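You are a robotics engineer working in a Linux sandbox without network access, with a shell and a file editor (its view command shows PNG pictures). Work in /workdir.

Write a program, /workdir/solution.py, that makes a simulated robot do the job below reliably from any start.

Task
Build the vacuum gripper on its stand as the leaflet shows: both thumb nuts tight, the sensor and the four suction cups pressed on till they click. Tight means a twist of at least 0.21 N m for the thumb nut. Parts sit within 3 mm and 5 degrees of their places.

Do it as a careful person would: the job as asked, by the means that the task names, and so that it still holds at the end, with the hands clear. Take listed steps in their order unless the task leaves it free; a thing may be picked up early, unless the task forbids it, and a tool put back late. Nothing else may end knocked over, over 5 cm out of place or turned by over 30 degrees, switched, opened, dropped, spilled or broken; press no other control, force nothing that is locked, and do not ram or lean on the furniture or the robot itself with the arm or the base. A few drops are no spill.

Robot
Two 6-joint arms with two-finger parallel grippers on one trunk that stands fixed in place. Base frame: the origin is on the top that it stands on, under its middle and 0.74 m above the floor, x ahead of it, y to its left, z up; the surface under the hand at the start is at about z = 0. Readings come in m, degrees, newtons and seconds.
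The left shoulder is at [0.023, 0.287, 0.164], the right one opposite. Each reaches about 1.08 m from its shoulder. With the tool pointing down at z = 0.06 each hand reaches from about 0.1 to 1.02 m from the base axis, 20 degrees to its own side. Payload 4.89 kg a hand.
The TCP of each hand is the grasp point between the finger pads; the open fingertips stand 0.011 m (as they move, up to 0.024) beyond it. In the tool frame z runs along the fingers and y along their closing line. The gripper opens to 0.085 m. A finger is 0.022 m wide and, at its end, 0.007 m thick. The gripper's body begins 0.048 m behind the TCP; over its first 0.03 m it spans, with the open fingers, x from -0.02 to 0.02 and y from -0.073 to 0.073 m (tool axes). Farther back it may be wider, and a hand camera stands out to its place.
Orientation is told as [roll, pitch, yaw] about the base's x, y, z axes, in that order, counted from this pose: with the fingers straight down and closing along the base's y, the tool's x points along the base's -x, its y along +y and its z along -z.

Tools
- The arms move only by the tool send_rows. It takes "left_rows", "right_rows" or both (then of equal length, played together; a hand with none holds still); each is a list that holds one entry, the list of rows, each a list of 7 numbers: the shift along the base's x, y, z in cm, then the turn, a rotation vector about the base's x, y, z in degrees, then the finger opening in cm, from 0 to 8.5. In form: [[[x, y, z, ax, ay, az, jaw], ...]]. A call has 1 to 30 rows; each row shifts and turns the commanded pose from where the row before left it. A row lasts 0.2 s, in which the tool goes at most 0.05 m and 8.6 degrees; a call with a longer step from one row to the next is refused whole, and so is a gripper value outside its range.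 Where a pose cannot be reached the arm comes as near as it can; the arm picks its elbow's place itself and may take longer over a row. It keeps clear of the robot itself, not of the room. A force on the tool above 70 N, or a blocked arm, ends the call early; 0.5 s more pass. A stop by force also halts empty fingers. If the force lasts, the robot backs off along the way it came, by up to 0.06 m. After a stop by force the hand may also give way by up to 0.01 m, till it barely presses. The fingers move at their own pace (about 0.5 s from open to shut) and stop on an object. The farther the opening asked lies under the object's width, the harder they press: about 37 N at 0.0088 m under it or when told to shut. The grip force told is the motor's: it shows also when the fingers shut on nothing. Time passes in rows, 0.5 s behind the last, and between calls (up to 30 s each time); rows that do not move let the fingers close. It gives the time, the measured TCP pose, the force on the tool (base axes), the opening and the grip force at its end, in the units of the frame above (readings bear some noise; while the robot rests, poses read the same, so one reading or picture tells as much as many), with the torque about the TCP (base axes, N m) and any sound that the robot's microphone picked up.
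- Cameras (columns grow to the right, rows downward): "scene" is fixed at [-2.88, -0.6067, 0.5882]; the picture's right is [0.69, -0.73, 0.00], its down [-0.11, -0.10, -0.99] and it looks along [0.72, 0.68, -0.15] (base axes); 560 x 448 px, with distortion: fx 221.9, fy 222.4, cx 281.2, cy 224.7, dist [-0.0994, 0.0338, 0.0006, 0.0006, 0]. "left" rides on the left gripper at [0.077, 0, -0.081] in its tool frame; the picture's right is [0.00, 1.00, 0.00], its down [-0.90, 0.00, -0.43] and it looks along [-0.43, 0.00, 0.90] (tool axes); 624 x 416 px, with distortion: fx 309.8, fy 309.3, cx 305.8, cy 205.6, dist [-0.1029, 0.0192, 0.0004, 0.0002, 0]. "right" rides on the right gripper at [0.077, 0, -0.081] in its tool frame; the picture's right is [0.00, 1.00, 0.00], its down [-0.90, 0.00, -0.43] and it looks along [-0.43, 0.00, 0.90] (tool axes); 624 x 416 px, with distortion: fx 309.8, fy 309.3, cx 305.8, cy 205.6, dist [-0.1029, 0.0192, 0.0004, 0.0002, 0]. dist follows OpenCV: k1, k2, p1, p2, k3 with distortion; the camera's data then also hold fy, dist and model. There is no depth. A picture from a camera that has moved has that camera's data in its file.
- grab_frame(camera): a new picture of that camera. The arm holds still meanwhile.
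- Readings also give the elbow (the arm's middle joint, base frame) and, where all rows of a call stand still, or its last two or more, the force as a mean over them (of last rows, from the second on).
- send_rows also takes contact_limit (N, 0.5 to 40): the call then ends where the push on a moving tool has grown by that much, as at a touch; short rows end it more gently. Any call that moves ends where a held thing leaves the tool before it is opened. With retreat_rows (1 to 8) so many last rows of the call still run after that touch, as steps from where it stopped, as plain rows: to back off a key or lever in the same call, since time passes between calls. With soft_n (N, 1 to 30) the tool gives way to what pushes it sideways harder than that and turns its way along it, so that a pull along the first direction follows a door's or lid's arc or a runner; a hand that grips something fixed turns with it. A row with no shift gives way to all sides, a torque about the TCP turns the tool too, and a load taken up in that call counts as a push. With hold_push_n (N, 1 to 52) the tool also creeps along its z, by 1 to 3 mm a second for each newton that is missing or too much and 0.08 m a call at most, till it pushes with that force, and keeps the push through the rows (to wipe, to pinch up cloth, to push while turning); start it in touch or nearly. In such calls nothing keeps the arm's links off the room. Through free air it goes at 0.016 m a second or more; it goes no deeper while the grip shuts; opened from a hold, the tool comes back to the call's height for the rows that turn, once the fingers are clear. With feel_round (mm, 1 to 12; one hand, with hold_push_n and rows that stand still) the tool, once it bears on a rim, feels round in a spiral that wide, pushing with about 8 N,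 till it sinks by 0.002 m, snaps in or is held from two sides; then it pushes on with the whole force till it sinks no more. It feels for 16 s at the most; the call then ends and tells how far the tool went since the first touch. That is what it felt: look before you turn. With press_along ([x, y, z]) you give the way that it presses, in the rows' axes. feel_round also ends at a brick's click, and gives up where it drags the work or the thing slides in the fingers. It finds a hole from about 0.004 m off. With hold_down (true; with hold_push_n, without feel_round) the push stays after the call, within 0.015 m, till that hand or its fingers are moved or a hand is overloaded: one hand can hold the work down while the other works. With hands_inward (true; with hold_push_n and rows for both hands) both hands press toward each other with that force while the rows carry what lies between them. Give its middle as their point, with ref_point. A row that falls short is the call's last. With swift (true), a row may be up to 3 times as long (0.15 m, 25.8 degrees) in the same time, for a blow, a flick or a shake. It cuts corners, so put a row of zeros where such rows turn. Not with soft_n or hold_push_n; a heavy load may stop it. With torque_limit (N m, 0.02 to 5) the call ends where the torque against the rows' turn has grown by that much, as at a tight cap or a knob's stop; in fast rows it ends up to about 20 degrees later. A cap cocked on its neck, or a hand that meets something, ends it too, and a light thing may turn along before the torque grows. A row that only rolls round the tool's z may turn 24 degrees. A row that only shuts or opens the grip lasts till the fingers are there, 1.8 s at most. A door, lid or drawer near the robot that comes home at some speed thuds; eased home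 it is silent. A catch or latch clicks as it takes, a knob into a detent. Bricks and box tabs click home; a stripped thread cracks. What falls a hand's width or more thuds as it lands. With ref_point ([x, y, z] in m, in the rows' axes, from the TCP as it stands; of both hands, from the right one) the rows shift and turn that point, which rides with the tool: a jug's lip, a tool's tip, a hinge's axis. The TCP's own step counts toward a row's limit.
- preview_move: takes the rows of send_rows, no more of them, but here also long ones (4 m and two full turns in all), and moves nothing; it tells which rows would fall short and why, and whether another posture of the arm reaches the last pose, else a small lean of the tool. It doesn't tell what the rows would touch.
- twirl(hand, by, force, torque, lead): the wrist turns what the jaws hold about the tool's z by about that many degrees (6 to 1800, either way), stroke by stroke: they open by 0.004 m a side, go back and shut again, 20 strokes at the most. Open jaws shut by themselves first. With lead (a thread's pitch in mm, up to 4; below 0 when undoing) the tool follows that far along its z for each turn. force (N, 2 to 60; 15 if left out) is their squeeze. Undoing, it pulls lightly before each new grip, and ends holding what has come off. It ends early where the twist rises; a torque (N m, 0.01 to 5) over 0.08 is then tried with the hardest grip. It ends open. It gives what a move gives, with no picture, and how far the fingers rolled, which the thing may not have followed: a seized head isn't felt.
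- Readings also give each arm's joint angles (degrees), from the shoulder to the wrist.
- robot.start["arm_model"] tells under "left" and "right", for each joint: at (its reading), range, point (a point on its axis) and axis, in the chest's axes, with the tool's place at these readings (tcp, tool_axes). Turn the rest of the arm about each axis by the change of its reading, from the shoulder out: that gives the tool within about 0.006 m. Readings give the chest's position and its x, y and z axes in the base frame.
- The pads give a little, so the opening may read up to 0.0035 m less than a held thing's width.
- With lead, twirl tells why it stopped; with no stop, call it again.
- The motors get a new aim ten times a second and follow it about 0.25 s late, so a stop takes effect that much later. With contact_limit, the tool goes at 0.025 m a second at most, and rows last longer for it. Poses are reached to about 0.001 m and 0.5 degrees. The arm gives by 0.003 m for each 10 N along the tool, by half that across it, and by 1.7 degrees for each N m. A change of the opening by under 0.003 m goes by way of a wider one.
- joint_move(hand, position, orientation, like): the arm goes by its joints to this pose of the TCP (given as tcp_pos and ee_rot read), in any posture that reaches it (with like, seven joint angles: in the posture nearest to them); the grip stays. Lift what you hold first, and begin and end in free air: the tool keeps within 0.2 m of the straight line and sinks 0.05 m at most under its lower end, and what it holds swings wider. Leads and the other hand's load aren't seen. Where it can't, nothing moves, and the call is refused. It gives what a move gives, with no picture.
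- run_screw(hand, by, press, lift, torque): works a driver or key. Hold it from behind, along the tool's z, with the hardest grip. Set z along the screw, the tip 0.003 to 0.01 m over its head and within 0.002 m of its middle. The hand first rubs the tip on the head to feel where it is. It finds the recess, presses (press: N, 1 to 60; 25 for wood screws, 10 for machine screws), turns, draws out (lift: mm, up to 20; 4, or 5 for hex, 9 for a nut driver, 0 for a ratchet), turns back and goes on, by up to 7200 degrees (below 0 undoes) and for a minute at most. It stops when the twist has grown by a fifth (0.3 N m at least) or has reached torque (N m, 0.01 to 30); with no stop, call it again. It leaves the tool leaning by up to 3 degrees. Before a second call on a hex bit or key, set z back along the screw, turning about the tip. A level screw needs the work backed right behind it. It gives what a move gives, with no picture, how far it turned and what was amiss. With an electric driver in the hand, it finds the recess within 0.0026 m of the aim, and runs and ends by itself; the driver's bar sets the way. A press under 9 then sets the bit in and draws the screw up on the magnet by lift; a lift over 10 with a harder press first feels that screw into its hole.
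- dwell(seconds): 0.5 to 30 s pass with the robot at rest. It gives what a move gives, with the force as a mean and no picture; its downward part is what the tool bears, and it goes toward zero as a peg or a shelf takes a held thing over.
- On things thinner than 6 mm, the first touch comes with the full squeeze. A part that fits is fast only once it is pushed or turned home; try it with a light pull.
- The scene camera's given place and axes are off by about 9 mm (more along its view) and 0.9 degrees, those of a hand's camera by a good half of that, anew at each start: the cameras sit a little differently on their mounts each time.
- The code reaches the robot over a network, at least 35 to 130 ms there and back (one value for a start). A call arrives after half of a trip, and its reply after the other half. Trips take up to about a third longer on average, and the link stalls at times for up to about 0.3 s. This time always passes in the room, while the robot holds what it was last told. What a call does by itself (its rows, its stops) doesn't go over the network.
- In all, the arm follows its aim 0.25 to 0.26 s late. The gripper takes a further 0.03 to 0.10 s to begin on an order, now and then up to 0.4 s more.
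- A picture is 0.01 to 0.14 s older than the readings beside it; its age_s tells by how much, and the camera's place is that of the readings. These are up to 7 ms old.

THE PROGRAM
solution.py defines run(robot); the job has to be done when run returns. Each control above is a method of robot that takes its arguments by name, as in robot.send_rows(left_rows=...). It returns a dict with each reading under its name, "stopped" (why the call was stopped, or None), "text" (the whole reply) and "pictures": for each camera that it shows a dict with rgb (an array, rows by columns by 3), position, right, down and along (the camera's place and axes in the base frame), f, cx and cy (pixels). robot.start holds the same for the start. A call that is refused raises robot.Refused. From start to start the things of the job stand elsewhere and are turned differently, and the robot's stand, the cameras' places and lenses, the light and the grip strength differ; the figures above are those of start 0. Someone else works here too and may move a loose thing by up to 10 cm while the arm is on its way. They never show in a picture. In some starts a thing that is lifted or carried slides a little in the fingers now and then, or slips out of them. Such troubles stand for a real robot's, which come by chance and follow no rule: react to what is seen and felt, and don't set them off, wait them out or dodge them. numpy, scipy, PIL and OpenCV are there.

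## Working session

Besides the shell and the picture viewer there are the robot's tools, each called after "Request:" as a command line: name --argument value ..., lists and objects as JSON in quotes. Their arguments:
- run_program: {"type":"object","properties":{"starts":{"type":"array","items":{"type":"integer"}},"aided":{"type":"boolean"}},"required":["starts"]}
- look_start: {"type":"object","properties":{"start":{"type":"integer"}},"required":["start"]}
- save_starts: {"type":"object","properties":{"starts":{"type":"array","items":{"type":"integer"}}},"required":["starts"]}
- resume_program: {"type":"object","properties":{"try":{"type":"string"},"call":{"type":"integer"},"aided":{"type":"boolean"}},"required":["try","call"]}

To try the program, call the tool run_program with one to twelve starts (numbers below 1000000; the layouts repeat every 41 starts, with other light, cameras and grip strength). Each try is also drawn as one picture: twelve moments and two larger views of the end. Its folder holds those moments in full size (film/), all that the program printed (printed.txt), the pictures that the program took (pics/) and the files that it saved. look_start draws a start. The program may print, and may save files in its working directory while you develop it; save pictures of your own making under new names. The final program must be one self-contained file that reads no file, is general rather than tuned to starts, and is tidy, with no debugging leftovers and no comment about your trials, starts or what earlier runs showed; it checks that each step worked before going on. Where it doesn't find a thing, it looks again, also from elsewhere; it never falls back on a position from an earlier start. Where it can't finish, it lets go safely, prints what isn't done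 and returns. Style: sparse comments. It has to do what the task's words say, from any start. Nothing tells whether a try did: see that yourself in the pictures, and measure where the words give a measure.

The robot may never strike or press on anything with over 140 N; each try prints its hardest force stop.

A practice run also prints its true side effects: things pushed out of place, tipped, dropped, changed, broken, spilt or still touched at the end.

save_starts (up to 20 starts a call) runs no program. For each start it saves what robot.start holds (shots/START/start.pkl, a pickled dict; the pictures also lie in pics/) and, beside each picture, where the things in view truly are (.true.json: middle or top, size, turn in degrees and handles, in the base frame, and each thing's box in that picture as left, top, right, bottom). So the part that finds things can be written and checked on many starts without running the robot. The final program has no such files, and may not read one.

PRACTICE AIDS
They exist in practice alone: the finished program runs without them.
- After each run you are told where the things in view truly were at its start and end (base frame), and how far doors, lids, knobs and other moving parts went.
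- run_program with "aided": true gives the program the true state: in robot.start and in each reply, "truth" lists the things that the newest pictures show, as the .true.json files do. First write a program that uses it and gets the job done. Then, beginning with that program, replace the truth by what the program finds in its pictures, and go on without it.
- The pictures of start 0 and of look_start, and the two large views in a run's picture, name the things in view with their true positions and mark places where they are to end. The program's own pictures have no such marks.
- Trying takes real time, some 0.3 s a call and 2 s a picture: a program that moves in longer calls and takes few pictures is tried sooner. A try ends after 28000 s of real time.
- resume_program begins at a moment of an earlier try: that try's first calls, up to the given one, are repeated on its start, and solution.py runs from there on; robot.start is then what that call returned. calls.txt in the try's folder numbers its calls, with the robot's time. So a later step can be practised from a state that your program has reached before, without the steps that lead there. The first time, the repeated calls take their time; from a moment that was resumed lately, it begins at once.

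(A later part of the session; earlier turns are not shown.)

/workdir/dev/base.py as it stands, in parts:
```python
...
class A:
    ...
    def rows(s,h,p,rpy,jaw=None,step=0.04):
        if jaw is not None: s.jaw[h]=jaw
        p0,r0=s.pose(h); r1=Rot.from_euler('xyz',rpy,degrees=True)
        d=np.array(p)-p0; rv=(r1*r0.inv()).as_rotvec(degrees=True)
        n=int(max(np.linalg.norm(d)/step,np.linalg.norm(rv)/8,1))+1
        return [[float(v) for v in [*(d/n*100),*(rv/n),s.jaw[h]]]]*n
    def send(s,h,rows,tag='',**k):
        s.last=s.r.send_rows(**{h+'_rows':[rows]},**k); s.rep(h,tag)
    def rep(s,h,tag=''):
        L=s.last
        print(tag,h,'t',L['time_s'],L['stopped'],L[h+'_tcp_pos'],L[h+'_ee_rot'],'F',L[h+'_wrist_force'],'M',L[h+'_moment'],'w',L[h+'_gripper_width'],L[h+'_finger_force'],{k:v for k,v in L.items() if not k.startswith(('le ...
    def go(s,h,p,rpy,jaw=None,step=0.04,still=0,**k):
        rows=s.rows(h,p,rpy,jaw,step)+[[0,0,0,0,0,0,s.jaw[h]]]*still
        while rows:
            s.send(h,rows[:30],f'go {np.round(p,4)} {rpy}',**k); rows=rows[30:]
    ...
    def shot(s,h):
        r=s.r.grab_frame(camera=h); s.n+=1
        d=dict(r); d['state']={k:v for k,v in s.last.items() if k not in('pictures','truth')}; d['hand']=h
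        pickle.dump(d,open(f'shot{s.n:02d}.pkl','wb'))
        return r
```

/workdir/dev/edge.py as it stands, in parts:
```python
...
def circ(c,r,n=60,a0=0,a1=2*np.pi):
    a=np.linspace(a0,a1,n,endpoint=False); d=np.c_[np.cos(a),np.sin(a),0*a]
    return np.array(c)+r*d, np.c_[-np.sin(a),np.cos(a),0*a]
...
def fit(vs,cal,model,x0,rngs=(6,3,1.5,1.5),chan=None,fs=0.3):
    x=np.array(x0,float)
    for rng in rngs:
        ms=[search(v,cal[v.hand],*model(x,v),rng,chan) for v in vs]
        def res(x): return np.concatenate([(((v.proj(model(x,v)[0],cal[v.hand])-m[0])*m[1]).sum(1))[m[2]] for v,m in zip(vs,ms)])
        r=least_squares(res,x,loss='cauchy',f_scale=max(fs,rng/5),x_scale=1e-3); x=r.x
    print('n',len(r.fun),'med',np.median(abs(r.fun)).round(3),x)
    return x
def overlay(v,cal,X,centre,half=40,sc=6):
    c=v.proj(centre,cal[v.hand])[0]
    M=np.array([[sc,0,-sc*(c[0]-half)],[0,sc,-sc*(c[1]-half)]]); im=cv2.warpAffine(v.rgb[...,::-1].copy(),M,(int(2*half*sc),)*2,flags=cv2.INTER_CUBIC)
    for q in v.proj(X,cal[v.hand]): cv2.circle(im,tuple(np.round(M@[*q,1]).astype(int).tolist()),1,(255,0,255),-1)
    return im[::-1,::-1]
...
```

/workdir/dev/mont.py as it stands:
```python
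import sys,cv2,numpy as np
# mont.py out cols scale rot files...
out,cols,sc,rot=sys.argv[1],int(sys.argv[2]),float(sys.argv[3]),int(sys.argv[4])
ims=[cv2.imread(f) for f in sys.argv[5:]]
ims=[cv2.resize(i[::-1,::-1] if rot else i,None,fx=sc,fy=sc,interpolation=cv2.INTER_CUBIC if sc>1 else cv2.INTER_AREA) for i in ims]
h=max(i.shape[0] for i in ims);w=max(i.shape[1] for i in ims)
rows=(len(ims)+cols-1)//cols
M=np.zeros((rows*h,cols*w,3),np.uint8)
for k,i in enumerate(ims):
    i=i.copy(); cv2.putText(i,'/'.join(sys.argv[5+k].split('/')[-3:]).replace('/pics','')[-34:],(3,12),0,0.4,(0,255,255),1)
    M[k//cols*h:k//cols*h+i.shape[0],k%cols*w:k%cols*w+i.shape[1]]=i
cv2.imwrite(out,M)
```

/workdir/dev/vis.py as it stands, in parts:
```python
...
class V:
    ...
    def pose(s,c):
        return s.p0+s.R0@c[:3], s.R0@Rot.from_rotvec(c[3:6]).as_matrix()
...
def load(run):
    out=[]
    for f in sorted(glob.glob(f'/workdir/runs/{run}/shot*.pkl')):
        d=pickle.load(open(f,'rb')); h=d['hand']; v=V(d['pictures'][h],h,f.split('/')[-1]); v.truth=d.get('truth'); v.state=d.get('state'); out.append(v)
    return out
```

View /workdir/pics/a.png

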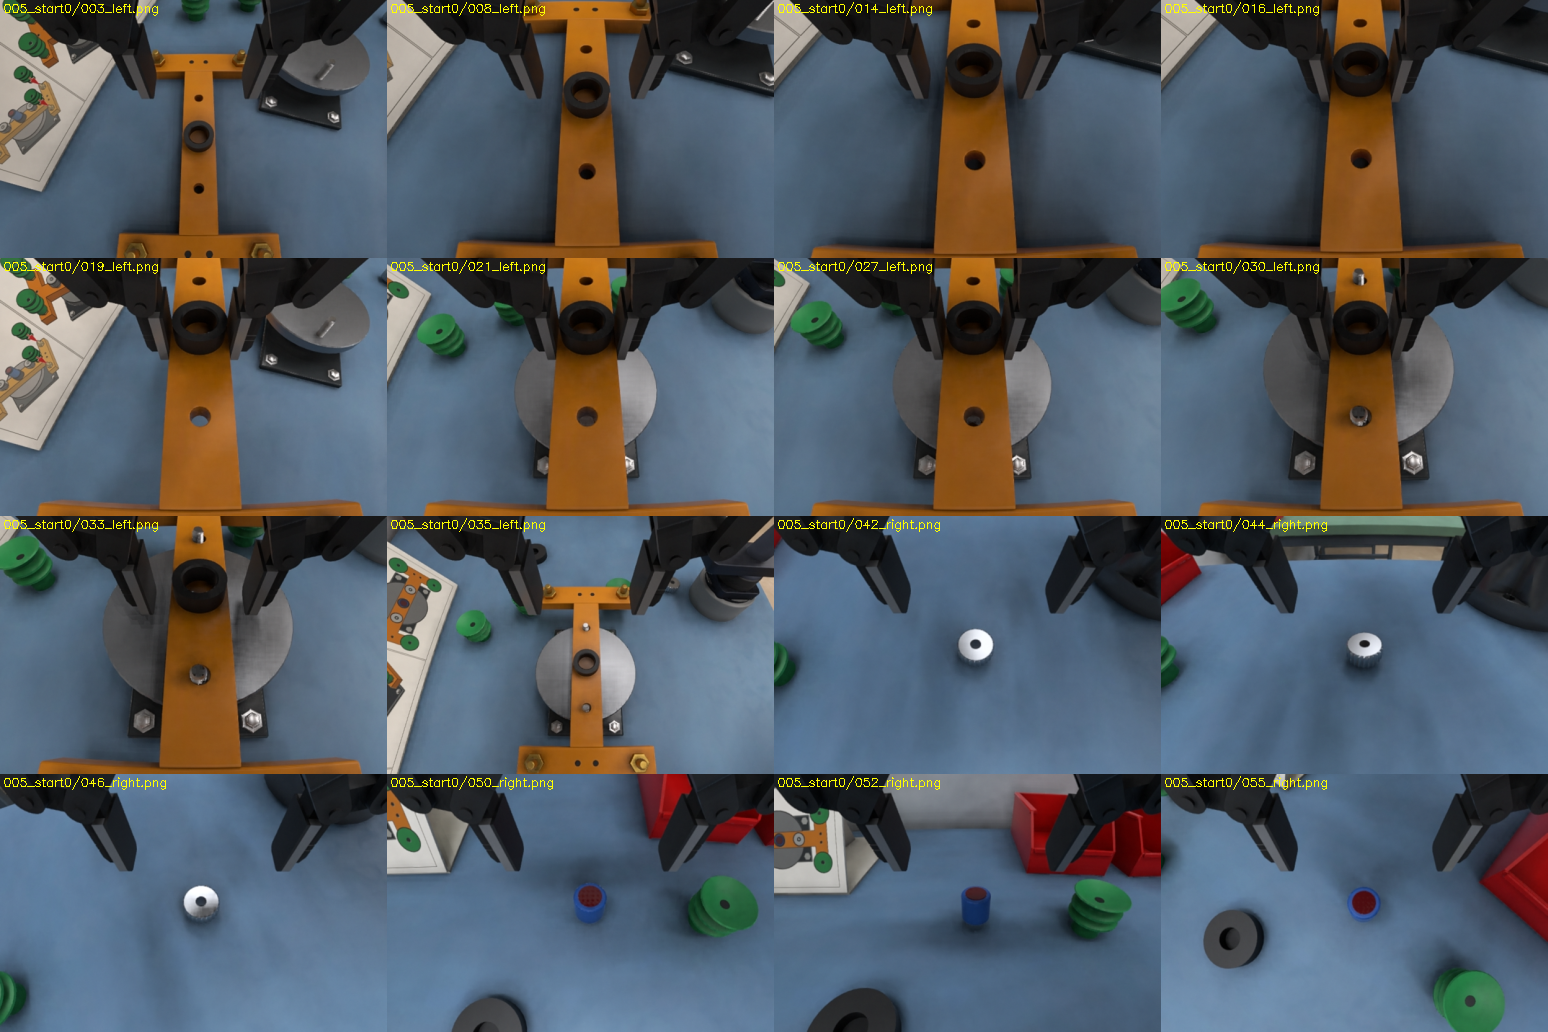

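```bash
cd /workdir/dev; cat > m3.py <<'E'
from edge import *
vs=load('005_start0'); cal=pickle.load(open('cal0.pkl','rb')); cal={k:v[:6] for k,v in cal.items()}
def farc(x,v,w=1.5,o=0):
    p=v.pose(cal[v.hand])[0]; a=np.arctan2(x[1]-p[1],x[0]-p[0])+o; return circ(x[:3],x[3],30,a-w,a+w)
n=fit(vs[10:13],cal,lambda x,v:circ(x[:3],x[3],30),[.266,-.309,.019,.014],rngs=(4,2,1.5))
fit(vs[10:13],cal,lambda x,v:circ(x[:3],x[3],30),[.266,-.309,.019,.004],rngs=(3,2,1.5))
s=fit(vs[13:],cal,farc,[.447,-.182,.038,.012],rngs=(3,2,1.5))
fit(vs[13:],cal,lambda x,v:circ(x[:3],x[3],30),[.447,-.182,.038,.008],rngs=(3,2,1.5),chan=[1,0,-1])
X=np.vstack([circ([*n[:2],z],r,24)[0] for z,r in((.019,.0145),(0,.015))]+[circ([*s[:2],z],r,24)[0] for z,r in((.038,.0125),(.011,.0125),(0,.008))])
ims=[overlay(vs[k],cal,X,[*n[:2],.01],40,6) for k in(10,11,12)]+[overlay(vs[k],cal,X,[*s[:2],.02],40,6) for k in(13,14,15)]
cv2.imwrite('../pics/a.png',np.vstack([np.hstack(ims[:3]),np.hstack(ims[3:])]))
E
python3 m3.py
```

```text
n 88 med 0.103 [ 0.2653 -0.3078  0.0189  0.0135]
n 90 med 0.134 [ 0.2654 -0.3077  0.019   0.0042]
n 86 med 0.184 [ 0.4474 -0.1821  0.0347  0.0126]
n 90 med 0.203 [ 0.4474 -0.1821  0.0369  0.0089]
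```

View /workdir/pics/a.png

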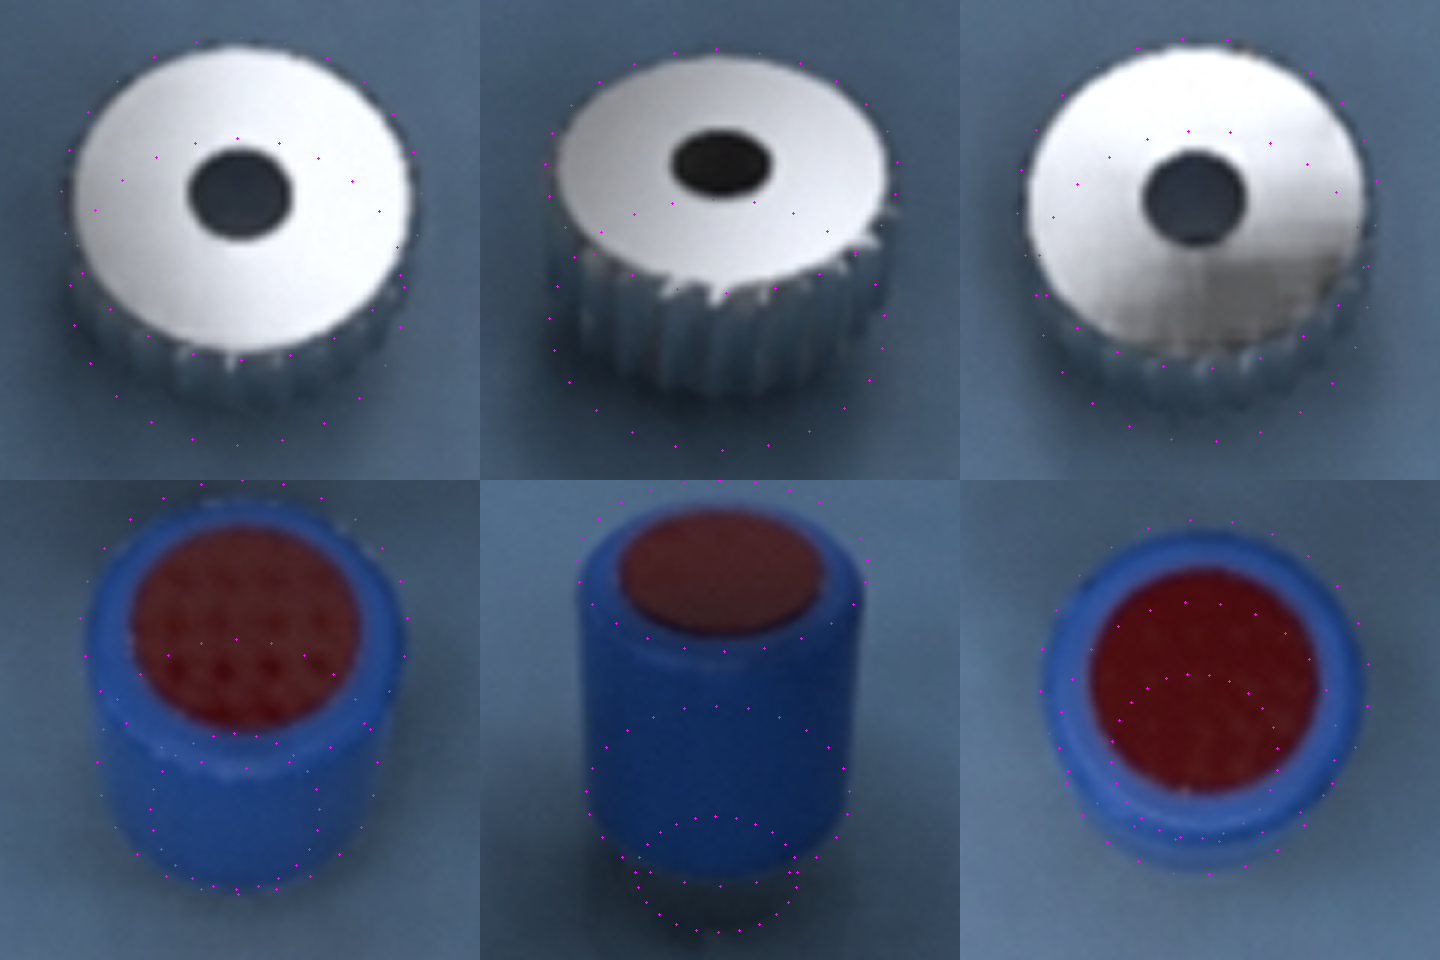

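```bash
cd /workdir; cat dev/base.py - > solution.py <<'E'
def fine(a,h,p,rpy,n=3,tol=0.0005):
    a.go(h,p,rpy,still=2)
    for i in range(n):
        if np.linalg.norm((a.pose(h)[0]-p)[:2])<tol: break
        a.go(h,p,rpy,still=2)
def jaw(a,h,j):
    a.jaw[h]=j; a.send(h,[[0,0,0,0,0,0,j]],'jaw')
def last(a): print('   >>',[l for l in a.last['text'].split('\n') if not l.startswith(('left_','right_','chest','time'))])
def run(robot):
    a=A(robot); h='right'
    N=[0.2657,-0.3083]
    a.go(h,[*N,0.1],[0,0,-60],jaw=5)
    fine(a,h,[*N,0.028],[0,0,-60]); a.shot(h)
    jaw(a,h,0); a.shot(h)
    a.go(h,[*N,0.14],[0,0,-60],still=2); a.shot(h)
    S=[0.2452,0.1003]
    a.go(h,[*S,0.14],[0,0,60],still=2); a.shot(h)
    fine(a,h,[*S,0.102],[0,0,60]); a.shot(h)
    a.send(h,[[0,0,-0.1,0,0,0,0]]*12,'down',contact_limit=5); last(a); a.shot(h)
    a.last=robot.dwell(seconds=0.5); a.rep(h,'dwell')
    for i in range(4):
        a.last=robot.twirl(hand=h,by=720,force=15,torque=0.3,lead=1.25); a.rep(h,'twirl'); last(a); r=a.shot(h)
        print([t for t in r['truth'] if t['name'] in('thumb nut','gripper frame')])
E
```

```text
(no output)
```

Request:
resume_program --try "005_start0" --call 47 --aided true

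```text
start 0: the program ran to its end; ended at 87 s after 27 calls; force stops 0; side effects: none; picture: runs/006_start0/film.png
truly, at the start (base frame, m): gripper frame middle [0.353, 0.29, 0.017], turned 106.0 degrees; carton sensor middle [0.447, -0.182, 0.019], turned 107.0 degrees; suction cup middle [0.442, -0.288, 0.021], turned -164.0 degrees; suction cup middle [0.417, 0.077, 0.021], turned -119.0 degrees; leaflet middle [0.59, 0.177, 0.133], turned -90.0 degrees; parts bin middle [0.625, -0.31, 0.038], turned -92.0 degrees; parts bin middle [0.625, -0.45, 0.038], turned -87.0 degrees
truly, at the end (base frame, m): gripper frame middle [0.244, 0.149, 0.063], turned 90.0 degrees; carton sensor middle [0.447, -0.182, 0.019], turned 107.0 degrees; suction cup middle [0.339, 0.027, 0.021], turned -96.0 degrees; suction cup middle [0.417, 0.077, 0.021], turned -119.0 degrees; suction cup middle [0.19, 0.014, 0.021], turned -29.0 degrees; leaflet middle [0.59, 0.177, 0.133], turned -90.0 degrees
8 stopped in row 12 (right hand): the force on the tool changed by as much as was asked; the commanded pose now lies on the row's line, as far along as the tool got [0.2454, 0.1006, 0.0939] [0.4, 0.3, 60.0] F [-0.3, -1.1, 0.9] M [0.01, -0.02, -0.05] w 0.0001 20.4 {'stopped in row 12 (right hand)': "the force on the tool changed by as much as was asked; the commanded pose now lies on the row's line, as far along as the tool got"}
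   >> ["right joints allow a turn about the tool's z of: [170.0, -170.0]", "stopped in row 12 (right hand): the force on the tool changed by as much as was asked; the commanded pose now lies on the row's line, as far along as the tool got"]
dwell right t 78.0 None [0.2454, 0.1006, 0.0939] [0.4, 0.3, 60.0] F [0.3, 0.4, -0.8] M [-0.01, 0.0, 0.01] w 0.0001 20.6 {}
twirl right t 80.1 the jaws are shut, and hold nothing [0.2454, 0.1006, 0.0939] [0.4, 0.3, 60.0] F [0.1, -0.1, 0.0] M [0.05, 0.02, 0.01] w 0.0001 20.6 {'fingers rolled': 0.0, 'strokes': 0}
   >> ['fingers rolled: 0.0', 'strokes: 0', 'stopped: the jaws are shut, and hold nothing']
[{'name': 'gripper frame', 'centre': [0.244, 0.149, 0.063], 'size': [0.24, 0.14, 0.034], 'yaw': 90.0, 'tilt': 0, 'foot_top_z': [0.046, 0.08]}]
twirl right t 82.3 the jaws are shut, and hold nothing [0.2454, 0.1006, 0.0939] [0.4, 0.3, 60.0] F [-0.1, -0.8, -0.5] M [-0.03, -0.03, -0.04] w 0.0001 20.5 {'fingers rolled': 0.0, 'strokes': 0}
   >> ['fingers rolled: 0.0', 'strokes: 0', 'stopped: the jaws are shut, and hold nothing']
[{'name': 'gripper frame', 'centre': [0.244, 0.149, 0.063], 'size': [0.24, 0.14, 0.034], 'yaw': 90.0, 'tilt': 0, 'foot_top_z': [0.046, 0.08]}]
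twirl right t 84.4 the jaws are shut, and hold nothing [0.2454, 0.1006, 0.0939] [0.4, 0.3, 60.0] F [0.1, -0.5, 0.0] M [0.01, 0.02, -0.02] w 0.0001 21.2 {'fingers rolled': 0.0, 'strokes': 0}
   >> ['fingers rolled: 0.0', 'strokes: 0', 'stopped: the jaws are shut, and hold nothing']
[{'name': 'gripper frame', 'centre': [0.244, 0.149, 0.063], 'size': [0.24, 0.14, 0.034], 'yaw': 90.0, 'tilt': 0, 'foot_top_z': [0.046, 0.08]}]
twirl right t 86.6 the jaws are shut, and hold nothing [0.2454, 0.1006, 0.0939] [0.4, 0.3, 60.0] F [-0.2, -0.2, 0.2] M [-0.02, 0.0, 0.04] w 0.0001 20.8 {'fingers rolled': 0.0, 'strokes': 0}
   >> ['fingers rolled: 0.0', 'strokes: 0', 'stopped: the jaws are shut, and hold nothing']
[{'name': 'gripper frame', 'centre': [0.244, 0.149, 0.063], 'size': [0.24, 0.14, 0.034], 'yaw': 90.0, 'tilt': 0, 'foot_top_z': [0.046, 0.08]}]
```

```bash
cd /workdir; head -20 runs/006_start0/printed.txt | cut -c1-200; P=runs/006_start0/pics; python3 dev/mont.py pics/a.png 3 0.62 1 $(ls $P/*right.png | grep -v 000_|head -6)
```

```text
go [ 0.2657 -0.3083  0.1   ] [0, 0, -60] right t 59.4 None [0.2648, -0.3088, 0.0994] [0.0, 0.1, -59.9] F [-0.7, 0.3, 0.1] M [0.01, 0.0, 0.02] w 0.0499 0.1 {}
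go [ 0.2657 -0.3083  0.028 ] [0, 0, -60] right t 60.4 None [0.2664, -0.3079, 0.0439] [-0.3, 0.1, -59.9] F [0.3, -0.9, -0.7] M [0.0, -0.01, 0.01] w 0.0499 0.0 {}
go [ 0.2657 -0.3083  0.028 ] [0, 0, -60] right t 61.2 None [0.2662, -0.3078, 0.0438] [-0.2, 0.0, -59.9] F [0.4, 0.4, 0.5] M [0.02, 0.03, 0.0] w 0.0499 0.0 {}
go [ 0.2657 -0.3083  0.028 ] [0, 0, -60] right t 62.0 None [0.2662, -0.3078, 0.0437] [-0.2, 0.0, -59.9] F [-1.1, -0.4, 0.1] M [0.02, 0.0, 0.02] w 0.0499 0.1 {}
go [ 0.2657 -0.3083  0.028 ] [0, 0, -60] right t 62.7 None [0.2662, -0.3078, 0.0437] [-0.2, 0.0, -59.9] F [0.8, 0.1, -0.9] M [0.02, 0.03, 0.02] w 0.0499 0.0 {}
jaw right t 63.8 None [0.2662, -0.3078, 0.0437] [-0.2, 0.0, -59.9] F [-0.2, -0.1, -0.8] M [-0.01, 0.0, -0.02] w 0.0001 21.0 {}
go [ 0.2657 -0.3083  0.14  ] [0, 0, -60] right t 65.5 None [0.2646, -0.3097, 0.141] [0.1, -0.1, -59.9] F [-0.5, -0.9, -0.4] M [0.0, 0.0, 0.03] w 0.0001 20.2 {}
go [0.2452 0.1003 0.14  ] [0, 0, 60] right t 69.5 None [0.2449, 0.1028, 0.1387] [0.2, 0.1, 59.7] F [-0.5, -0.9, -0.1] M [0.01, 0.01, 0.01] w 0.0001 20.3 {}
go [0.2452 0.1003 0.102 ] [0, 0, 60] right t 71.0 None [0.2461, 0.0993, 0.1015] [-0.2, -0.1, 60.0] F [-0.2, -0.5, 0.2] M [0.0, 0.01, -0.04] w 0.0001 20.4 {}
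go [0.2452 0.1003 0.102 ] [0, 0, 60] right t 72.4 None [0.2446, 0.0994, 0.1022] [-0.2, -0.1, 60.0] F [0.3, 0.1, 0.0] M [-0.01, 0.02, -0.01] w 0.0001 20.5 {}
go [0.2452 0.1003 0.102 ] [0, 0, 60] right t 73.8 None [0.2448, 0.1002, 0.1024] [0.4, 0.3, 60.0] F [0.7, -0.2, 1.2] M [0.03, -0.02, -0.01] w 0.0001 21.1 {}
down right t 76.8 stopped in row 12 (right hand): the force on the tool changed by as much as was asked; the commanded pose now lies on the row's line, as far along as the tool got [0.2454, 0.1006, 0.
   >> ["right joints allow a turn about the tool's z of: [170.0, -170.0]", "stopped in row 12 (right hand): the force on the tool changed by as much as was asked; the commanded pose now lies on the ro
dwell right t 78.0 None [0.2454, 0.1006, 0.0939] [0.4, 0.3, 60.0] F [0.3, 0.4, -0.8] M [-0.01, 0.0, 0.01] w 0.0001 20.6 {}
twirl right t 80.1 the jaws are shut, and hold nothing [0.2454, 0.1006, 0.0939] [0.4, 0.3, 60.0] F [0.1, -0.1, 0.0] M [0.05, 0.02, 0.01] w 0.0001 20.6 {'fingers rolled': 0.0, 'strokes': 0}
   >> ['fingers rolled: 0.0', 'strokes: 0', 'stopped: the jaws are shut, and hold nothing']
[{'name': 'gripper frame', 'centre': [0.244, 0.149, 0.063], 'size': [0.24, 0.14, 0.034], 'yaw': 90.0, 'tilt': 0, 'foot_top_z': [0.046, 0.08]}]
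twirl right t 82.3 the jaws are shut, and hold nothing [0.2454, 0.1006, 0.0939] [0.4, 0.3, 60.0] F [-0.1, -0.8, -0.5] M [-0.03, -0.03, -0.04] w 0.0001 20.5 {'fingers rolled': 0.0, 'strokes': 0}
   >> ['fingers rolled: 0.0', 'strokes: 0', 'stopped: the jaws are shut, and hold nothing']
[{'name': 'gripper frame', 'centre': [0.244, 0.149, 0.063], 'size': [0.24, 0.14, 0.034], 'yaw': 90.0, 'tilt': 0, 'foot_top_z': [0.046, 0.08]}]
```

View /workdir/pics/a.png

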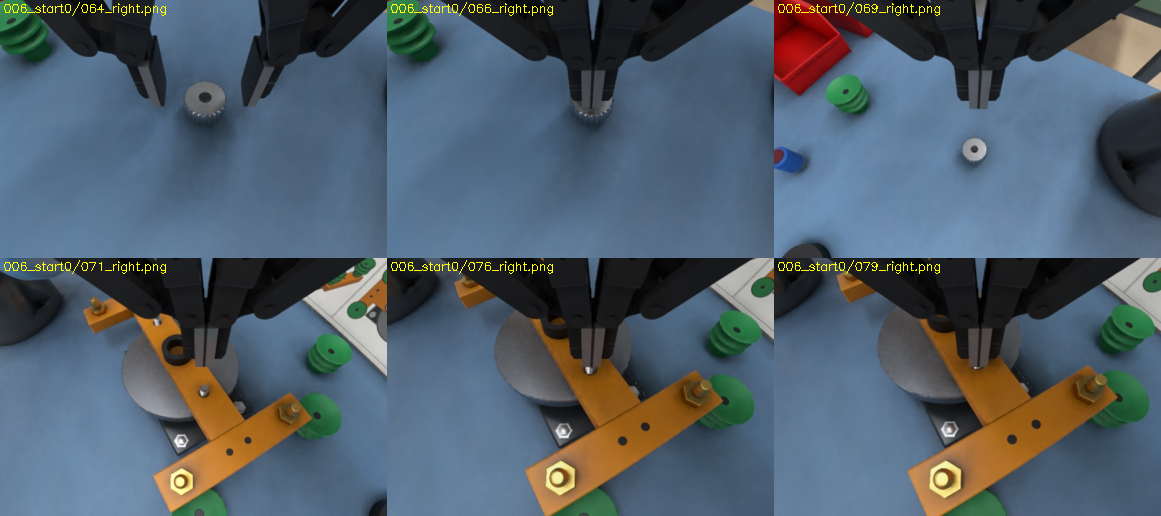

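```bash
cd /workdir; cat dev/base.py - > solution.py <<'E'
def pv(a,h,wps):
    p0,r0=a.pose(h); rows=[]
    for p,rpy in wps:
        r1=Rot.from_euler('xyz',rpy,degrees=True); p=np.array(p,float)
        rows.append([float(v) for v in [*((p-p0)*100),*(r1*r0.inv()).as_rotvec(degrees=True),5]]); p0,r0=p,r1
    r=a.r.preview_move(**{h+'_rows':[rows]}); return r['text']
def run(robot):
    a=A(robot); t0=time.time()
    a.go('left',[0.541,0.149,0.4],[0,0,0]); a.go('left',[0.4,0.6,0.35],[0,0,0])
    a.go('right',[0.4,-0.3,0.3],[0,0,0])
    h='right'; B=np.array([0.06,-0.42])
    for az in (0,60):
      d=np.array([np.cos(np.radians(az)),np.sin(np.radians(az))])
      for z in (0.028,0.06,0.12,0.25):
        for yaw in (0,90,-90):
            if z>0.03 and az: continue
            w=[([*(B+d*0.34),0.2],[0,0,az+yaw-30])]+[([*(B+d*r),z],[0,0,az+yaw-30]) for r in np.arange(0.33,0.14,-0.01)]
            t=pv(a,h,w); print('own',az,z,yaw,t[:35],t[t.find('('):])
    for y in (0.1,0.0,-0.1,-0.2):
        for yaw in (0,90,150,-90):
            w=[([0.3,y,0.2],[0,0,yaw])]+[([x,y,0.028],[0,0,yaw]) for x in np.arange(0.2,-0.01,-0.01)]
            t=pv(a,h,w); print('mast',y,yaw,t[:35],t[t.find('('):])
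    a.go('right',[0.4,-0.6,0.35],[0,0,0]); a.go('left',[0.4,0.3,0.35],[0,0,0])
    h='left'
    for y in (-0.2,-0.3,-0.36,-0.42,-0.5):
        for yaw in (-90,-150,0):
            w=[([0.35,0.0,0.2],[0,0,yaw]),([0.35,y,0.1],[0,0,yaw])]+[([x,y,0.028],[0,0,yaw]) for x in np.arange(0.33,0.03,-0.02)]
            t=pv(a,h,w); print('cross',y,yaw,t[:35],t[t.find('('):])
    print(time.time()-t0)
E
```

```text
(no output)
```

Request:
run_program --starts '[0]' --aided true

```text
start 0: the program ran to its end; ended at 14 s after 51 calls; force stops 0; side effects: none; picture: runs/007_start0/film.png
truly, at the start (base frame, m): gripper frame middle [0.353, 0.29, 0.017], turned 106.0 degrees; carton sensor middle [0.447, -0.182, 0.019], turned 107.0 degrees; suction cup middle [0.442, -0.288, 0.021], turned -164.0 degrees; suction cup middle [0.417, 0.077, 0.021], turned -119.0 degrees; leaflet middle [0.59, 0.177, 0.133], turned -90.0 degrees; parts bin middle [0.625, -0.31, 0.038], turned -92.0 degrees; parts bin middle [0.625, -0.45, 0.038], turned -87.0 degrees
truly, at the end (base frame, m): gripper frame middle [0.353, 0.29, 0.017], turned 106.0 degrees; thumb nut middle [0.266, -0.309, 0.01], turned 3.0 degrees; carton sensor middle [0.447, -0.182, 0.019], turned 107.0 degrees; suction cup middle [0.442, -0.288, 0.021], turned -164.0 degrees; suction cup middle [0.417, 0.077, 0.021], turned -119.0 degrees; leaflet middle [0.59, 0.177, 0.133], turned -90.0 degrees; parts bin middle [0.625, -0.45, 0.038], turned -87.0 degrees
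.01 m and 0.0 degrees; another posture of the arm reaches the last pose)
cross -0.2 0 left hand would fall short: row 10, (row 10: the arm would meet the other arm; short by 0.019 m and 0.0 degrees; another posture of the arm reaches the last pose)
cross -0.3 -90 left hand would fall short: row 5,  (row 5: the arm would meet the other arm; short by 0.013 m and 0.0 degrees; no clear posture reaches the last pose from here; it does with the tool turned by [-11.0, -11.0, 0.0] degrees about the base axes)
cross -0.3 -150 left hand would fall short: row 5,  (row 5: the arm would meet the other arm; short by 0.008 m and 0.0 degrees; no clear posture reaches the last pose from here)
cross -0.3 0 left hand would fall short: row 3,  (row 3: the arm would meet the other arm; short by 0.031 m and 0.0 degrees; no clear posture reaches the last pose from here)
cross -0.36 -90 left hand would fall short: row 5,  (row 5: the arm would meet the other arm; short by 0.014 m and 0.0 degrees; no clear posture reaches the last pose from here)
cross -0.36 -150 left hand would fall short: row 6,  (row 6: the arm would meet the other arm; short by 0.023 m and 0.0 degrees; no clear posture reaches the last pose from here)
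cross -0.36 0 left hand would fall short: row 3,  (row 3: the arm would meet the other arm; short by 0.04 m and 0.0 degrees; no clear posture reaches the last pose from here)
cross -0.42 -90 left hand would fall short: row 5,  (row 5: the arm would meet the other arm; short by 0.02 m and 0.0 degrees; no clear posture reaches the last pose from here)
cross -0.42 -150 left hand would fall short: row 5,  (row 5: the arm would meet the other arm; short by 0.022 m and 0.0 degrees; no clear posture reaches the last pose from here)
cross -0.42 0 left hand would fall short: row 5,  (row 5: the arm would meet the other arm; short by 0.022 m and 0.0 degrees; no clear posture reaches the last pose from here)
cross -0.5 -90 left hand would fall short: row 2,  (row 2: joint 3 at its end (1 is at the shoulder); short by 0.065 m and 0.0 degrees; no clear posture reaches the last pose from here)
cross -0.5 -150 left hand would fall short: row 2,  (row 2: joint 3 at its end (1 is at the shoulder); short by 0.065 m and 0.0 degrees; no clear posture reaches the last pose from here)
cross -0.5 0 left hand would fall short: row 2,  (row 2: joint 3 at its end (1 is at the shoulder); short by 0.059 m and 0.0 degrees; no clear posture reaches the last pose from here)
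30.126786470413208
```

```bash
cd /workdir; cat runs/007_start0/printed.txt | sed 's/ hand would fall short://; s/degrees/deg/g; s/the last pose//g; s/about the base axes//; s/(1 is at the shoulder)//' | cut -c1-230
```

```text
go [0.541 0.149 0.4  ] [0, 0, 0] left t 1.4 None [0.5416, 0.1495, 0.3988] [0.0, -0.1, 0.0] F [0.3, 0.3, -0.8] M [0.0, 0.01, -0.01] w 0.0852 0.2 {}
go [0.4  0.6  0.35] [0, 0, 0] left t 4.4 None [0.3979, 0.5971, 0.3471] [-0.3, -0.1, 0.0] F [-0.1, 0.0, 1.2] M [0.0, 0.03, 0.01] w 0.0852 0.1 {}
go [ 0.4 -0.3  0.3] [0, 0, 0] right t 6.1 None [0.3994, -0.2999, 0.3001] [0.1, -0.3, 0.0] F [-0.6, -0.5, -0.3] M [0.01, 0.0, 0.02] w 0.0854 0.0 {}
own 0 0.028 0 right row 11 (row 11: the arm would meet the robot's body; short by 0.008 m and 0.0 deg; no clear posture reaches  from here; it does with the tool turned by [-8.0, 29.0, 0.0] deg )
own 0 0.028 90 right row 11 (row 11: the arm would meet the robot's body; short by 0.008 m and 0.0 deg; no clear posture reaches  from here; it does with the tool turned by [-13.0, 7.0, 0.0] deg )
own 0 0.028 -90 right row 11 (row 11: the arm would meet the robot's body; short by 0.009 m and 0.0 deg; no clear posture reaches  from here; it does with the tool turned by [15.0, 26.0, 0.0] deg )
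own 0 0.06 0 right row 13 (row 13: the arm would meet the robot's body; short by 0.009 m and 0.0 deg; no clear posture reaches  from here; it does with the tool turned by [-8.0, 29.0, 0.0] deg )
own 0 0.06 90 right row 14 (row 14: the arm would meet the robot's body; short by 0.005 m and 0.0 deg; no clear posture reaches  from here; it does with the tool turned by [-26.0, 15.0, 0.0] deg )
own 0 0.06 -90 right row 14 (row 14: the arm would meet the robot's body; short by 0.006 m and 0.0 deg; no clear posture reaches  from here; it does with the tool turned by [-26.0, 15.0, 0.0] deg )
own 0 0.12 0 right row 15 (row 15: the arm would meet the robot's body; short by 0.011 m and 0.0 deg; no clear posture reaches  from here; it does with the tool turned by [-26.0, 15.0, 0.0] deg )
own 0 0.12 90 right row 15 (row 15: the arm would meet the robot's body; short by 0.012 m and 0.0 deg; no clear posture reaches  from here; it does with the tool turned by [-26.0, 15.0, 0.0] deg )
own 0 0.12 -90 right row 14 (row 14: the arm would meet the robot's body; short by 0.004 m and 0.0 deg; no clear posture reaches  from here; it does with the tool turned by [-26.0, 15.0, 0.0] deg )
own 0 0.25 0 every row is in reach h
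own 0 0.25 90 right row 20 (row 20: the arm would meet the robot's body; short by 0.004 m and 0.0 deg; no clear posture reaches  from here; it does with the tool turned by [-14.0, -4.0, 0.0] deg )
own 0 0.25 -90 right row 20 (row 20: the arm would meet the robot's body; short by 0.006 m and 0.0 deg; no clear posture reaches  from here; it does with the tool turned by [7.0, 13.0, 0.0] deg )
own 60 0.028 0 right row 11 (row 11: the arm would meet the robot's body; short by 0.008 m and 0.0 deg; no clear posture reaches  from here; it does with the tool turned by [-29.0, 8.0, 0.0] deg )
own 60 0.028 90 right row 11 (row 11: the arm would meet the robot's body; short by 0.009 m and 0.0 deg; no clear posture reaches  from here; it does with the tool turned by [-13.0, -8.0, 0.0] deg )
own 60 0.028 -90 right row 11 (row 11: the arm would meet the robot's body; short by 0.009 m and 0.0 deg; no clear posture reaches  from here; it does with the tool turned by [-15.0, 26.0, 0.0] deg )
mast 0.1 0 right row 19 (row 19: the arm would meet the robot's body; short by 0.011 m and 0.0 deg; no clear posture reaches  from here)
mast 0.1 90 right row 19 (row 19: the arm would meet the robot's body; short by 0.013 m and 0.0 deg; no clear posture reaches  from here; it does with the tool turned by [-11.0, 11.0, 0.0] deg )
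mast 0.1 150 right row 18 (row 18: the arm would meet the robot's body; short by 0.01 m and 0.0 deg; no clear posture reaches  from here; it does with the tool turned by [-29.0, -8.0, 0.0] deg )
mast 0.1 -90 right row 19 (row 19: the arm would meet the robot's body; short by 0.012 m and 0.0 deg; no clear posture reaches  from here; it does with the tool turned by [0.0, 15.0, 0.0] deg )
mast 0.0 0 right row 12 (row 12: the arm would meet the robot's body; short by 0.007 m and 0.0 deg; no clear posture reaches  from here)
mast 0.0 90 right row 12 (row 12: the arm would meet the robot's body; short by 0.01 m and 0.0 deg; no clear posture reaches  from here)
mast 0.0 150 right row 15 (row 15: the arm would meet the robot's body; short by 0.005 m and 0.0 deg; no clear posture reaches  from here)
mast 0.0 -90 right row 12 (row 12: the arm would meet the robot's body; short by 0.01 m and 0.0 deg; no clear posture reaches  from here)
mast -0.1 0 right row 19 (row 19: the arm would meet the robot's body; short by 0.007 m and 0.0 deg; no clear posture reaches  from here)
mast -0.1 90 every row is in reach h
mast -0.1 150 every row is in reach h
mast -0.1 -90 right row 20 (row 20: the arm would meet the robot's body; short by 0.004 m and 0.0 deg; no clear posture reaches  from here; it does with the tool turned by [0.0, 15.0, 0.0] deg )
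mast -0.2 0 right row 5, (row 5: the arm would meet the robot's body; short by 0.005 m and 0.0 deg; no clear posture reaches  from here; it does with the tool turned by [-15.0, 0.0, 0.0] deg )
mast -0.2 90 right row 6, (row 6: the arm would meet the robot's body; short by 0.011 m and 0.0 deg; no clear posture reaches  from here; it does with the tool turned by [-11.0, -11.0, 0.0] deg )
mast -0.2 150 right row 5, (row 5: the arm would meet the robot's body; short by 0.007 m and 0.0 deg; no clear posture reaches  from here; it does with the tool turned by [13.0, -7.0, 0.0] deg )
mast -0.2 -90 right row 5, (row 5: the arm would meet the robot's body; short by 0.005 m and 0.0 deg; no clear posture reaches  from here; it does with the tool turned by [11.0, -11.0, 0.0] deg )
go [ 0.4  -0.6   0.35] [0, 0, 0] right t 10.6 None [0.4022, -0.6002, 0.349] [0.3, 0.2, 0.1] F [-0.2, 1.0, -0.3] M [0.0, 0.04, -0.02] w 0.0854 0.0 {}
go [0.4  0.3  0.35] [0, 0, 0] left t 12.8 None [0.4002, 0.3006, 0.3517] [0.3, 0.1, 0.0] F [0.1, 0.2, -0.5] M [0.02, -0.02, 0.01] w 0.0852 0.2 {}
cross -0.2 -90 left row 10, (row 10: the arm would meet the other arm; short by 0.017 m and 0.0 deg; another posture of the arm reaches )
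cross -0.2 -150 left row 10, (row 10: the arm would meet the other arm; short by 0.01 m and 0.0 deg; another posture of the arm reaches )
cross -0.2 0 left row 10, (row 10: the arm would meet the other arm; short by 0.019 m and 0.0 deg; another posture of the arm reaches )
cross -0.3 -90 left row 5,  (row 5: the arm would meet the other arm; short by 0.013 m and 0.0 deg; no clear posture reaches  from here; it does with the tool turned by [-11.0, -11.0, 0.0] deg )
cross -0.3 -150 left row 5,  (row 5: the arm would meet the other arm; short by 0.008 m and 0.0 deg; no clear posture reaches  from here)
cross -0.3 0 left row 3,  (row 3: the arm would meet the other arm; short by 0.031 m and 0.0 deg; no clear posture reaches  from here)
cross -0.36 -90 left row 5,  (row 5: the arm would meet the other arm; short by 0.014 m and 0.0 deg; no clear posture reaches  from here)
cross -0.36 -150 left row 6,  (row 6: the arm would meet the other arm; short by 0.023 m and 0.0 deg; no clear posture reaches  from here)
cross -0.36 0 left row 3,  (row 3: the arm would meet the other arm; short by 0.04 m and 0.0 deg; no clear posture reaches  from here)
cross -0.42 -90 left row 5,  (row 5: the arm would meet the other arm; short by 0.02 m and 0.0 deg; no clear posture reaches  from here)
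cross -0.42 -150 left row 5,  (row 5: the arm would meet the other arm; short by 0.022 m and 0.0 deg; no clear posture reaches  from here)
cross -0.42 0 left row 5,  (row 5: the arm would meet the other arm; short by 0.022 m and 0.0 deg; no clear posture reaches  from here)
cross -0.5 -90 left row 2,  (row 2: joint 3 at its end ; short by 0.065 m and 0.0 deg; no clear posture reaches  from here)
cross -0.5 -150 left row 2,  (row 2: joint 3 at its end ; short by 0.065 m and 0.0 deg; no clear posture reaches  from here)
cross -0.5 0 left row 2,  (row 2: joint 3 at its end ; short by 0.059 m and 0.0 deg; no clear posture reaches  from here)
30.126786470413208
```

```bash
cd /workdir; cat >> dev/base.py <<'E'
def fine(a,h,p,rpy,n=3,tol=0.0005):
    a.go(h,p,rpy,still=2)
    for i in range(n):
        if np.linalg.norm((a.pose(h)[0]-p)[:2])<tol: break
        a.go(h,p,rpy,still=2)
def jaw(a,h,j):
    a.jaw[h]=j; a.send(h,[[0,0,0,0,0,0,j]],'jaw')
def last(a): print('   >>',[l for l in a.last['text'].split('\n') if not l.startswith(('left_','right_','chest','time'))])
def tr(r,*names): print('   T',[(t['name'],t['centre'],t['yaw'],t['tilt']) for t in r['truth'] if t['name'] in names])
E
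cat dev/base.py - > solution.py <<'E'
def run(robot):
    a=A(robot); h='right'
    N=[0.086,-0.023]
    a.go(h,[0.2,-0.05,0.15],[0,0,150],jaw=5)
    a.go(h,[*N,0.1],[0,0,150],jaw=5,still=2); a.shot(h)
    fine(a,h,[*N,0.029],[0,0,150]); a.shot(h)
    jaw(a,h,0); a.shot(h)
    a.go(h,[*N,0.14],[0,0,150],still=2); a.shot(h)
    S=[0.2452,0.1003]
    a.go(h,[*S,0.14],[0,0,60],still=2); a.shot(h)
    fine(a,h,[*S,0.103],[0,0,60]); a.shot(h)
    a.send(h,[[0,0,-0.1,0,0,0,0]]*12,'down',contact_limit=5); last(a); a.shot(h)
    a.last=robot.dwell(seconds=0.5); a.rep(h,'dwell')
    for i in range(5):
        a.last=robot.twirl(hand=h,by=720,force=15,torque=0.3,lead=1.25); a.rep(h,'twirl'); last(a); r=a.shot(h)
        tr(r,'thumb nut','gripper frame')
E
```

```text
(no output)
```

Request:
resume_program --try "005_start0" --call 47 --aided true

```text
start 0: the program ran to its end; ended at 250 s after 29 calls; force stops 0; side effects: none; picture: runs/008_start0/film.png
truly, at the start (base frame, m): gripper frame middle [0.353, 0.29, 0.017], turned 106.0 degrees; carton sensor middle [0.447, -0.182, 0.019], turned 107.0 degrees; suction cup middle [0.442, -0.288, 0.021], turned -164.0 degrees; suction cup middle [0.417, 0.077, 0.021], turned -119.0 degrees; leaflet middle [0.59, 0.177, 0.133], turned -90.0 degrees; parts bin middle [0.625, -0.31, 0.038], turned -92.0 degrees; parts bin middle [0.625, -0.45, 0.038], turned -87.0 degrees
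truly, at the end (base frame, m): gripper frame middle [0.244, 0.149, 0.063], turned 90.0 degrees; thumb nut middle [0.245, 0.1, 0.071], turned -104.0 degrees; suction cup middle [0.339, 0.027, 0.021], turned -96.0 degrees; suction cup middle [0.417, 0.077, 0.021], turned -119.0 degrees; suction cup middle [0.19, 0.014, 0.021], turned -29.0 degrees; sensor rest middle [0.35, -0.11, 0.007], turned -90.0 degrees; leaflet middle [0.59, 0.177, 0.133], turned -90.0 degrees
anged by as much as was asked; the commanded pose now lies on the row's line, as far along as the tool got [0.2451, 0.0999, 0.0984] [0.2, -0.1, 60.0] F [0.4, 1.0, 0.8] M [-0.02, 0.06, 0.03] w 0.0289 36.6 {'stopped in row 7 (right hand)': "the force on the tool changed by as much as was asked; the commanded pose now lies on the row's line, as far along as the tool got"}
   >> ["right joints allow a turn about the tool's z of: [170.0, -170.0]", "stopped in row 7 (right hand): the force on the tool changed by as much as was asked; the commanded pose now lies on the row's line, as far along as the tool got"]
dwell right t 80.2 None [0.2452, 0.0999, 0.0984] [0.3, 0.0, 60.0] F [-2.7, 0.1, 0.9] M [-0.01, 0.06, 0.01] w 0.0289 37.9 {}
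twirl right t 128.9 None [0.2451, 0.1, 0.0951] [0.4, -0.3, 59.7] F [0.4, -0.1, -0.8] M [0.01, 0.01, 0.0] w 0.0443 0.0 {'fingers rolled': 720.0, 'strokes': 6}
   >> ['fingers rolled: 720.0', 'strokes: 6']
   T [('gripper frame', [0.244, 0.149, 0.063], 90.0, 0), ('thumb nut', [0.245, 0.1, 0.077], -76.0, 0)]
twirl right t 177.0 None [0.2448, 0.0996, 0.0936] [1.2, -0.2, 60.0] F [1.0, 0.3, -0.1] M [0.02, -0.03, 0.0] w 0.0443 0.1 {'fingers rolled': 720.0, 'strokes': 6}
   >> ['fingers rolled: 720.0', 'strokes: 6']
   T [('gripper frame', [0.244, 0.149, 0.063], 90.0, 0), ('thumb nut', [0.245, 0.1, 0.074], -75.0, 0)]
twirl right t 226.6 None [0.2456, 0.0998, 0.0923] [1.8, -0.1, 59.5] F [0.1, -1.3, 0.1] M [-0.02, 0.04, 0.0] w 0.0443 0.0 {'fingers rolled': 720.0, 'strokes': 6}
   >> ['fingers rolled: 720.0', 'strokes: 6']
   T [('gripper frame', [0.244, 0.149, 0.063], 90.0, 0), ('thumb nut', [0.245, 0.1, 0.072], -75.0, 0)]
twirl right t 238.6 the twist at the wrist rose to the torque asked for [0.2456, 0.1001, 0.0924] [0.8, 0.6, 36.8] F [0.0, -0.1, -0.2] M [0.01, 0.0, -0.04] w 0.0443 0.0 {'fingers rolled': 11.0, 'strokes': 2}
   >> ['fingers rolled: 11.0', 'strokes: 2', 'stopped: the twist at the wrist rose to the torque asked for']
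   T [('gripper frame', [0.244, 0.149, 0.063], 90.0, 0), ('thumb nut', [0.245, 0.1, 0.071], -99.0, 0)]
twirl right t 249.7 the twist at the wrist rose to the torque asked for [0.2458, 0.1003, 0.0925] [0.3, 0.5, 31.8] F [0.5, -0.8, 0.4] M [-0.02, 0.01, 0.03] w 0.0443 0.1 {'fingers rolled': 1.0, 'strokes': 2}
   >> ['fingers rolled: 1.0', 'strokes: 2', 'stopped: the twist at the wrist rose to the torque asked for']
   T [('gripper frame', [0.244, 0.149, 0.063], 90.0, 0), ('thumb nut', [0.245, 0.1, 0.071], -104.0, 0)]
```

```bash
cd /workdir; head -18 runs/008_start0/printed.txt | cut -c1-170; P=runs/008_start0/pics; python3 dev/mont.py pics/a.png 3 0.8 1 $(ls $P/*right.png | grep -v 000_|head -9)
```

```text
go [ 0.2  -0.05  0.15] [0, 0, 150] right t 61.5 None [0.1999, -0.0506, 0.1511] [0.0, 0.1, 149.9] F [-0.5, 0.4, 0.0] M [0.0, 0.01, 0.02] w 0.0499 0.1 {}
go [ 0.086 -0.023  0.1  ] [0, 0, 150] right t 63.3 None [0.0846, -0.0227, 0.0984] [0.0, -0.1, 150.3] F [-0.1, -0.2, 0.2] M [-0.01, 0.03, -0.02] w 0.0499 0.0 {}
go [ 0.086 -0.023  0.029] [0, 0, 150] right t 64.8 None [0.0872, -0.0233, 0.029] [0.0, -0.1, 149.8] F [0.1, 0.4, 0.8] M [0.0, -0.01, 0.05] w 0.0499 0.0 {}
go [ 0.086 -0.023  0.029] [0, 0, 150] right t 66.1 None [0.0864, -0.0217, 0.0299] [0.0, -0.1, 149.8] F [0.5, -1.2, 0.2] M [-0.01, -0.01, 0.0] w 0.0499 0.1 {}
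go [ 0.086 -0.023  0.029] [0, 0, 150] right t 67.5 None [0.0847, -0.0232, 0.0298] [0.1, 0.4, 150.3] F [0.6, 0.6, 1.0] M [-0.04, -0.02, -0.01] w 0.0499 0.0 {}
go [ 0.086 -0.023  0.029] [0, 0, 150] right t 68.9 None [0.0863, -0.0235, 0.0288] [0.0, -0.1, 149.7] F [0.8, 0.6, -0.2] M [0.01, 0.02, 0.02] w 0.0499 0.0 {}
jaw right t 70.5 None [0.0862, -0.0236, 0.0288] [0.0, -0.1, 149.7] F [0.1, -0.5, -0.2] M [0.03, -0.02, -0.01] w 0.0295 36.8 {}
go [ 0.086 -0.023  0.14 ] [0, 0, 150] right t 72.1 None [0.0861, -0.023, 0.1419] [0.1, 0.1, 150.2] F [-0.3, 0.0, -0.7] M [0.01, 0.01, 0.0] w 0.0295 37.2 {}
go [0.2452 0.1003 0.14  ] [0, 0, 60] right t 75.6 None [0.2446, 0.1008, 0.1374] [-0.4, 0.0, 60.0] F [-0.6, 0.4, -0.4] M [-0.01, 0.01, 0.01] w 0.0295 36.8 {}
go [0.2452 0.1003 0.103 ] [0, 0, 60] right t 77.1 None [0.2452, 0.1003, 0.1039] [0.1, -0.1, 60.0] F [0.3, 0.3, -0.8] M [0.02, 0.01, 0.02] w 0.0295 36.8 {}
down right t 79.0 stopped in row 7 (right hand): the force on the tool changed by as much as was asked; the commanded pose now lies on the row's line, as far along as the
   >> ["right joints allow a turn about the tool's z of: [170.0, -170.0]", "stopped in row 7 (right hand): the force on the tool changed by as much as was asked; the comm
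dwell right t 80.2 None [0.2452, 0.0999, 0.0984] [0.3, 0.0, 60.0] F [-2.7, 0.1, 0.9] M [-0.01, 0.06, 0.01] w 0.0289 37.9 {}
twirl right t 128.9 None [0.2451, 0.1, 0.0951] [0.4, -0.3, 59.7] F [0.4, -0.1, -0.8] M [0.01, 0.01, 0.0] w 0.0443 0.0 {'fingers rolled': 720.0, 'strokes': 6}
   >> ['fingers rolled: 720.0', 'strokes: 6']
   T [('gripper frame', [0.244, 0.149, 0.063], 90.0, 0), ('thumb nut', [0.245, 0.1, 0.077], -76.0, 0)]
twirl right t 177.0 None [0.2448, 0.0996, 0.0936] [1.2, -0.2, 60.0] F [1.0, 0.3, -0.1] M [0.02, -0.03, 0.0] w 0.0443 0.1 {'fingers rolled': 720.0, 'strokes': 6}
   >> ['fingers rolled: 720.0', 'strokes: 6']
```

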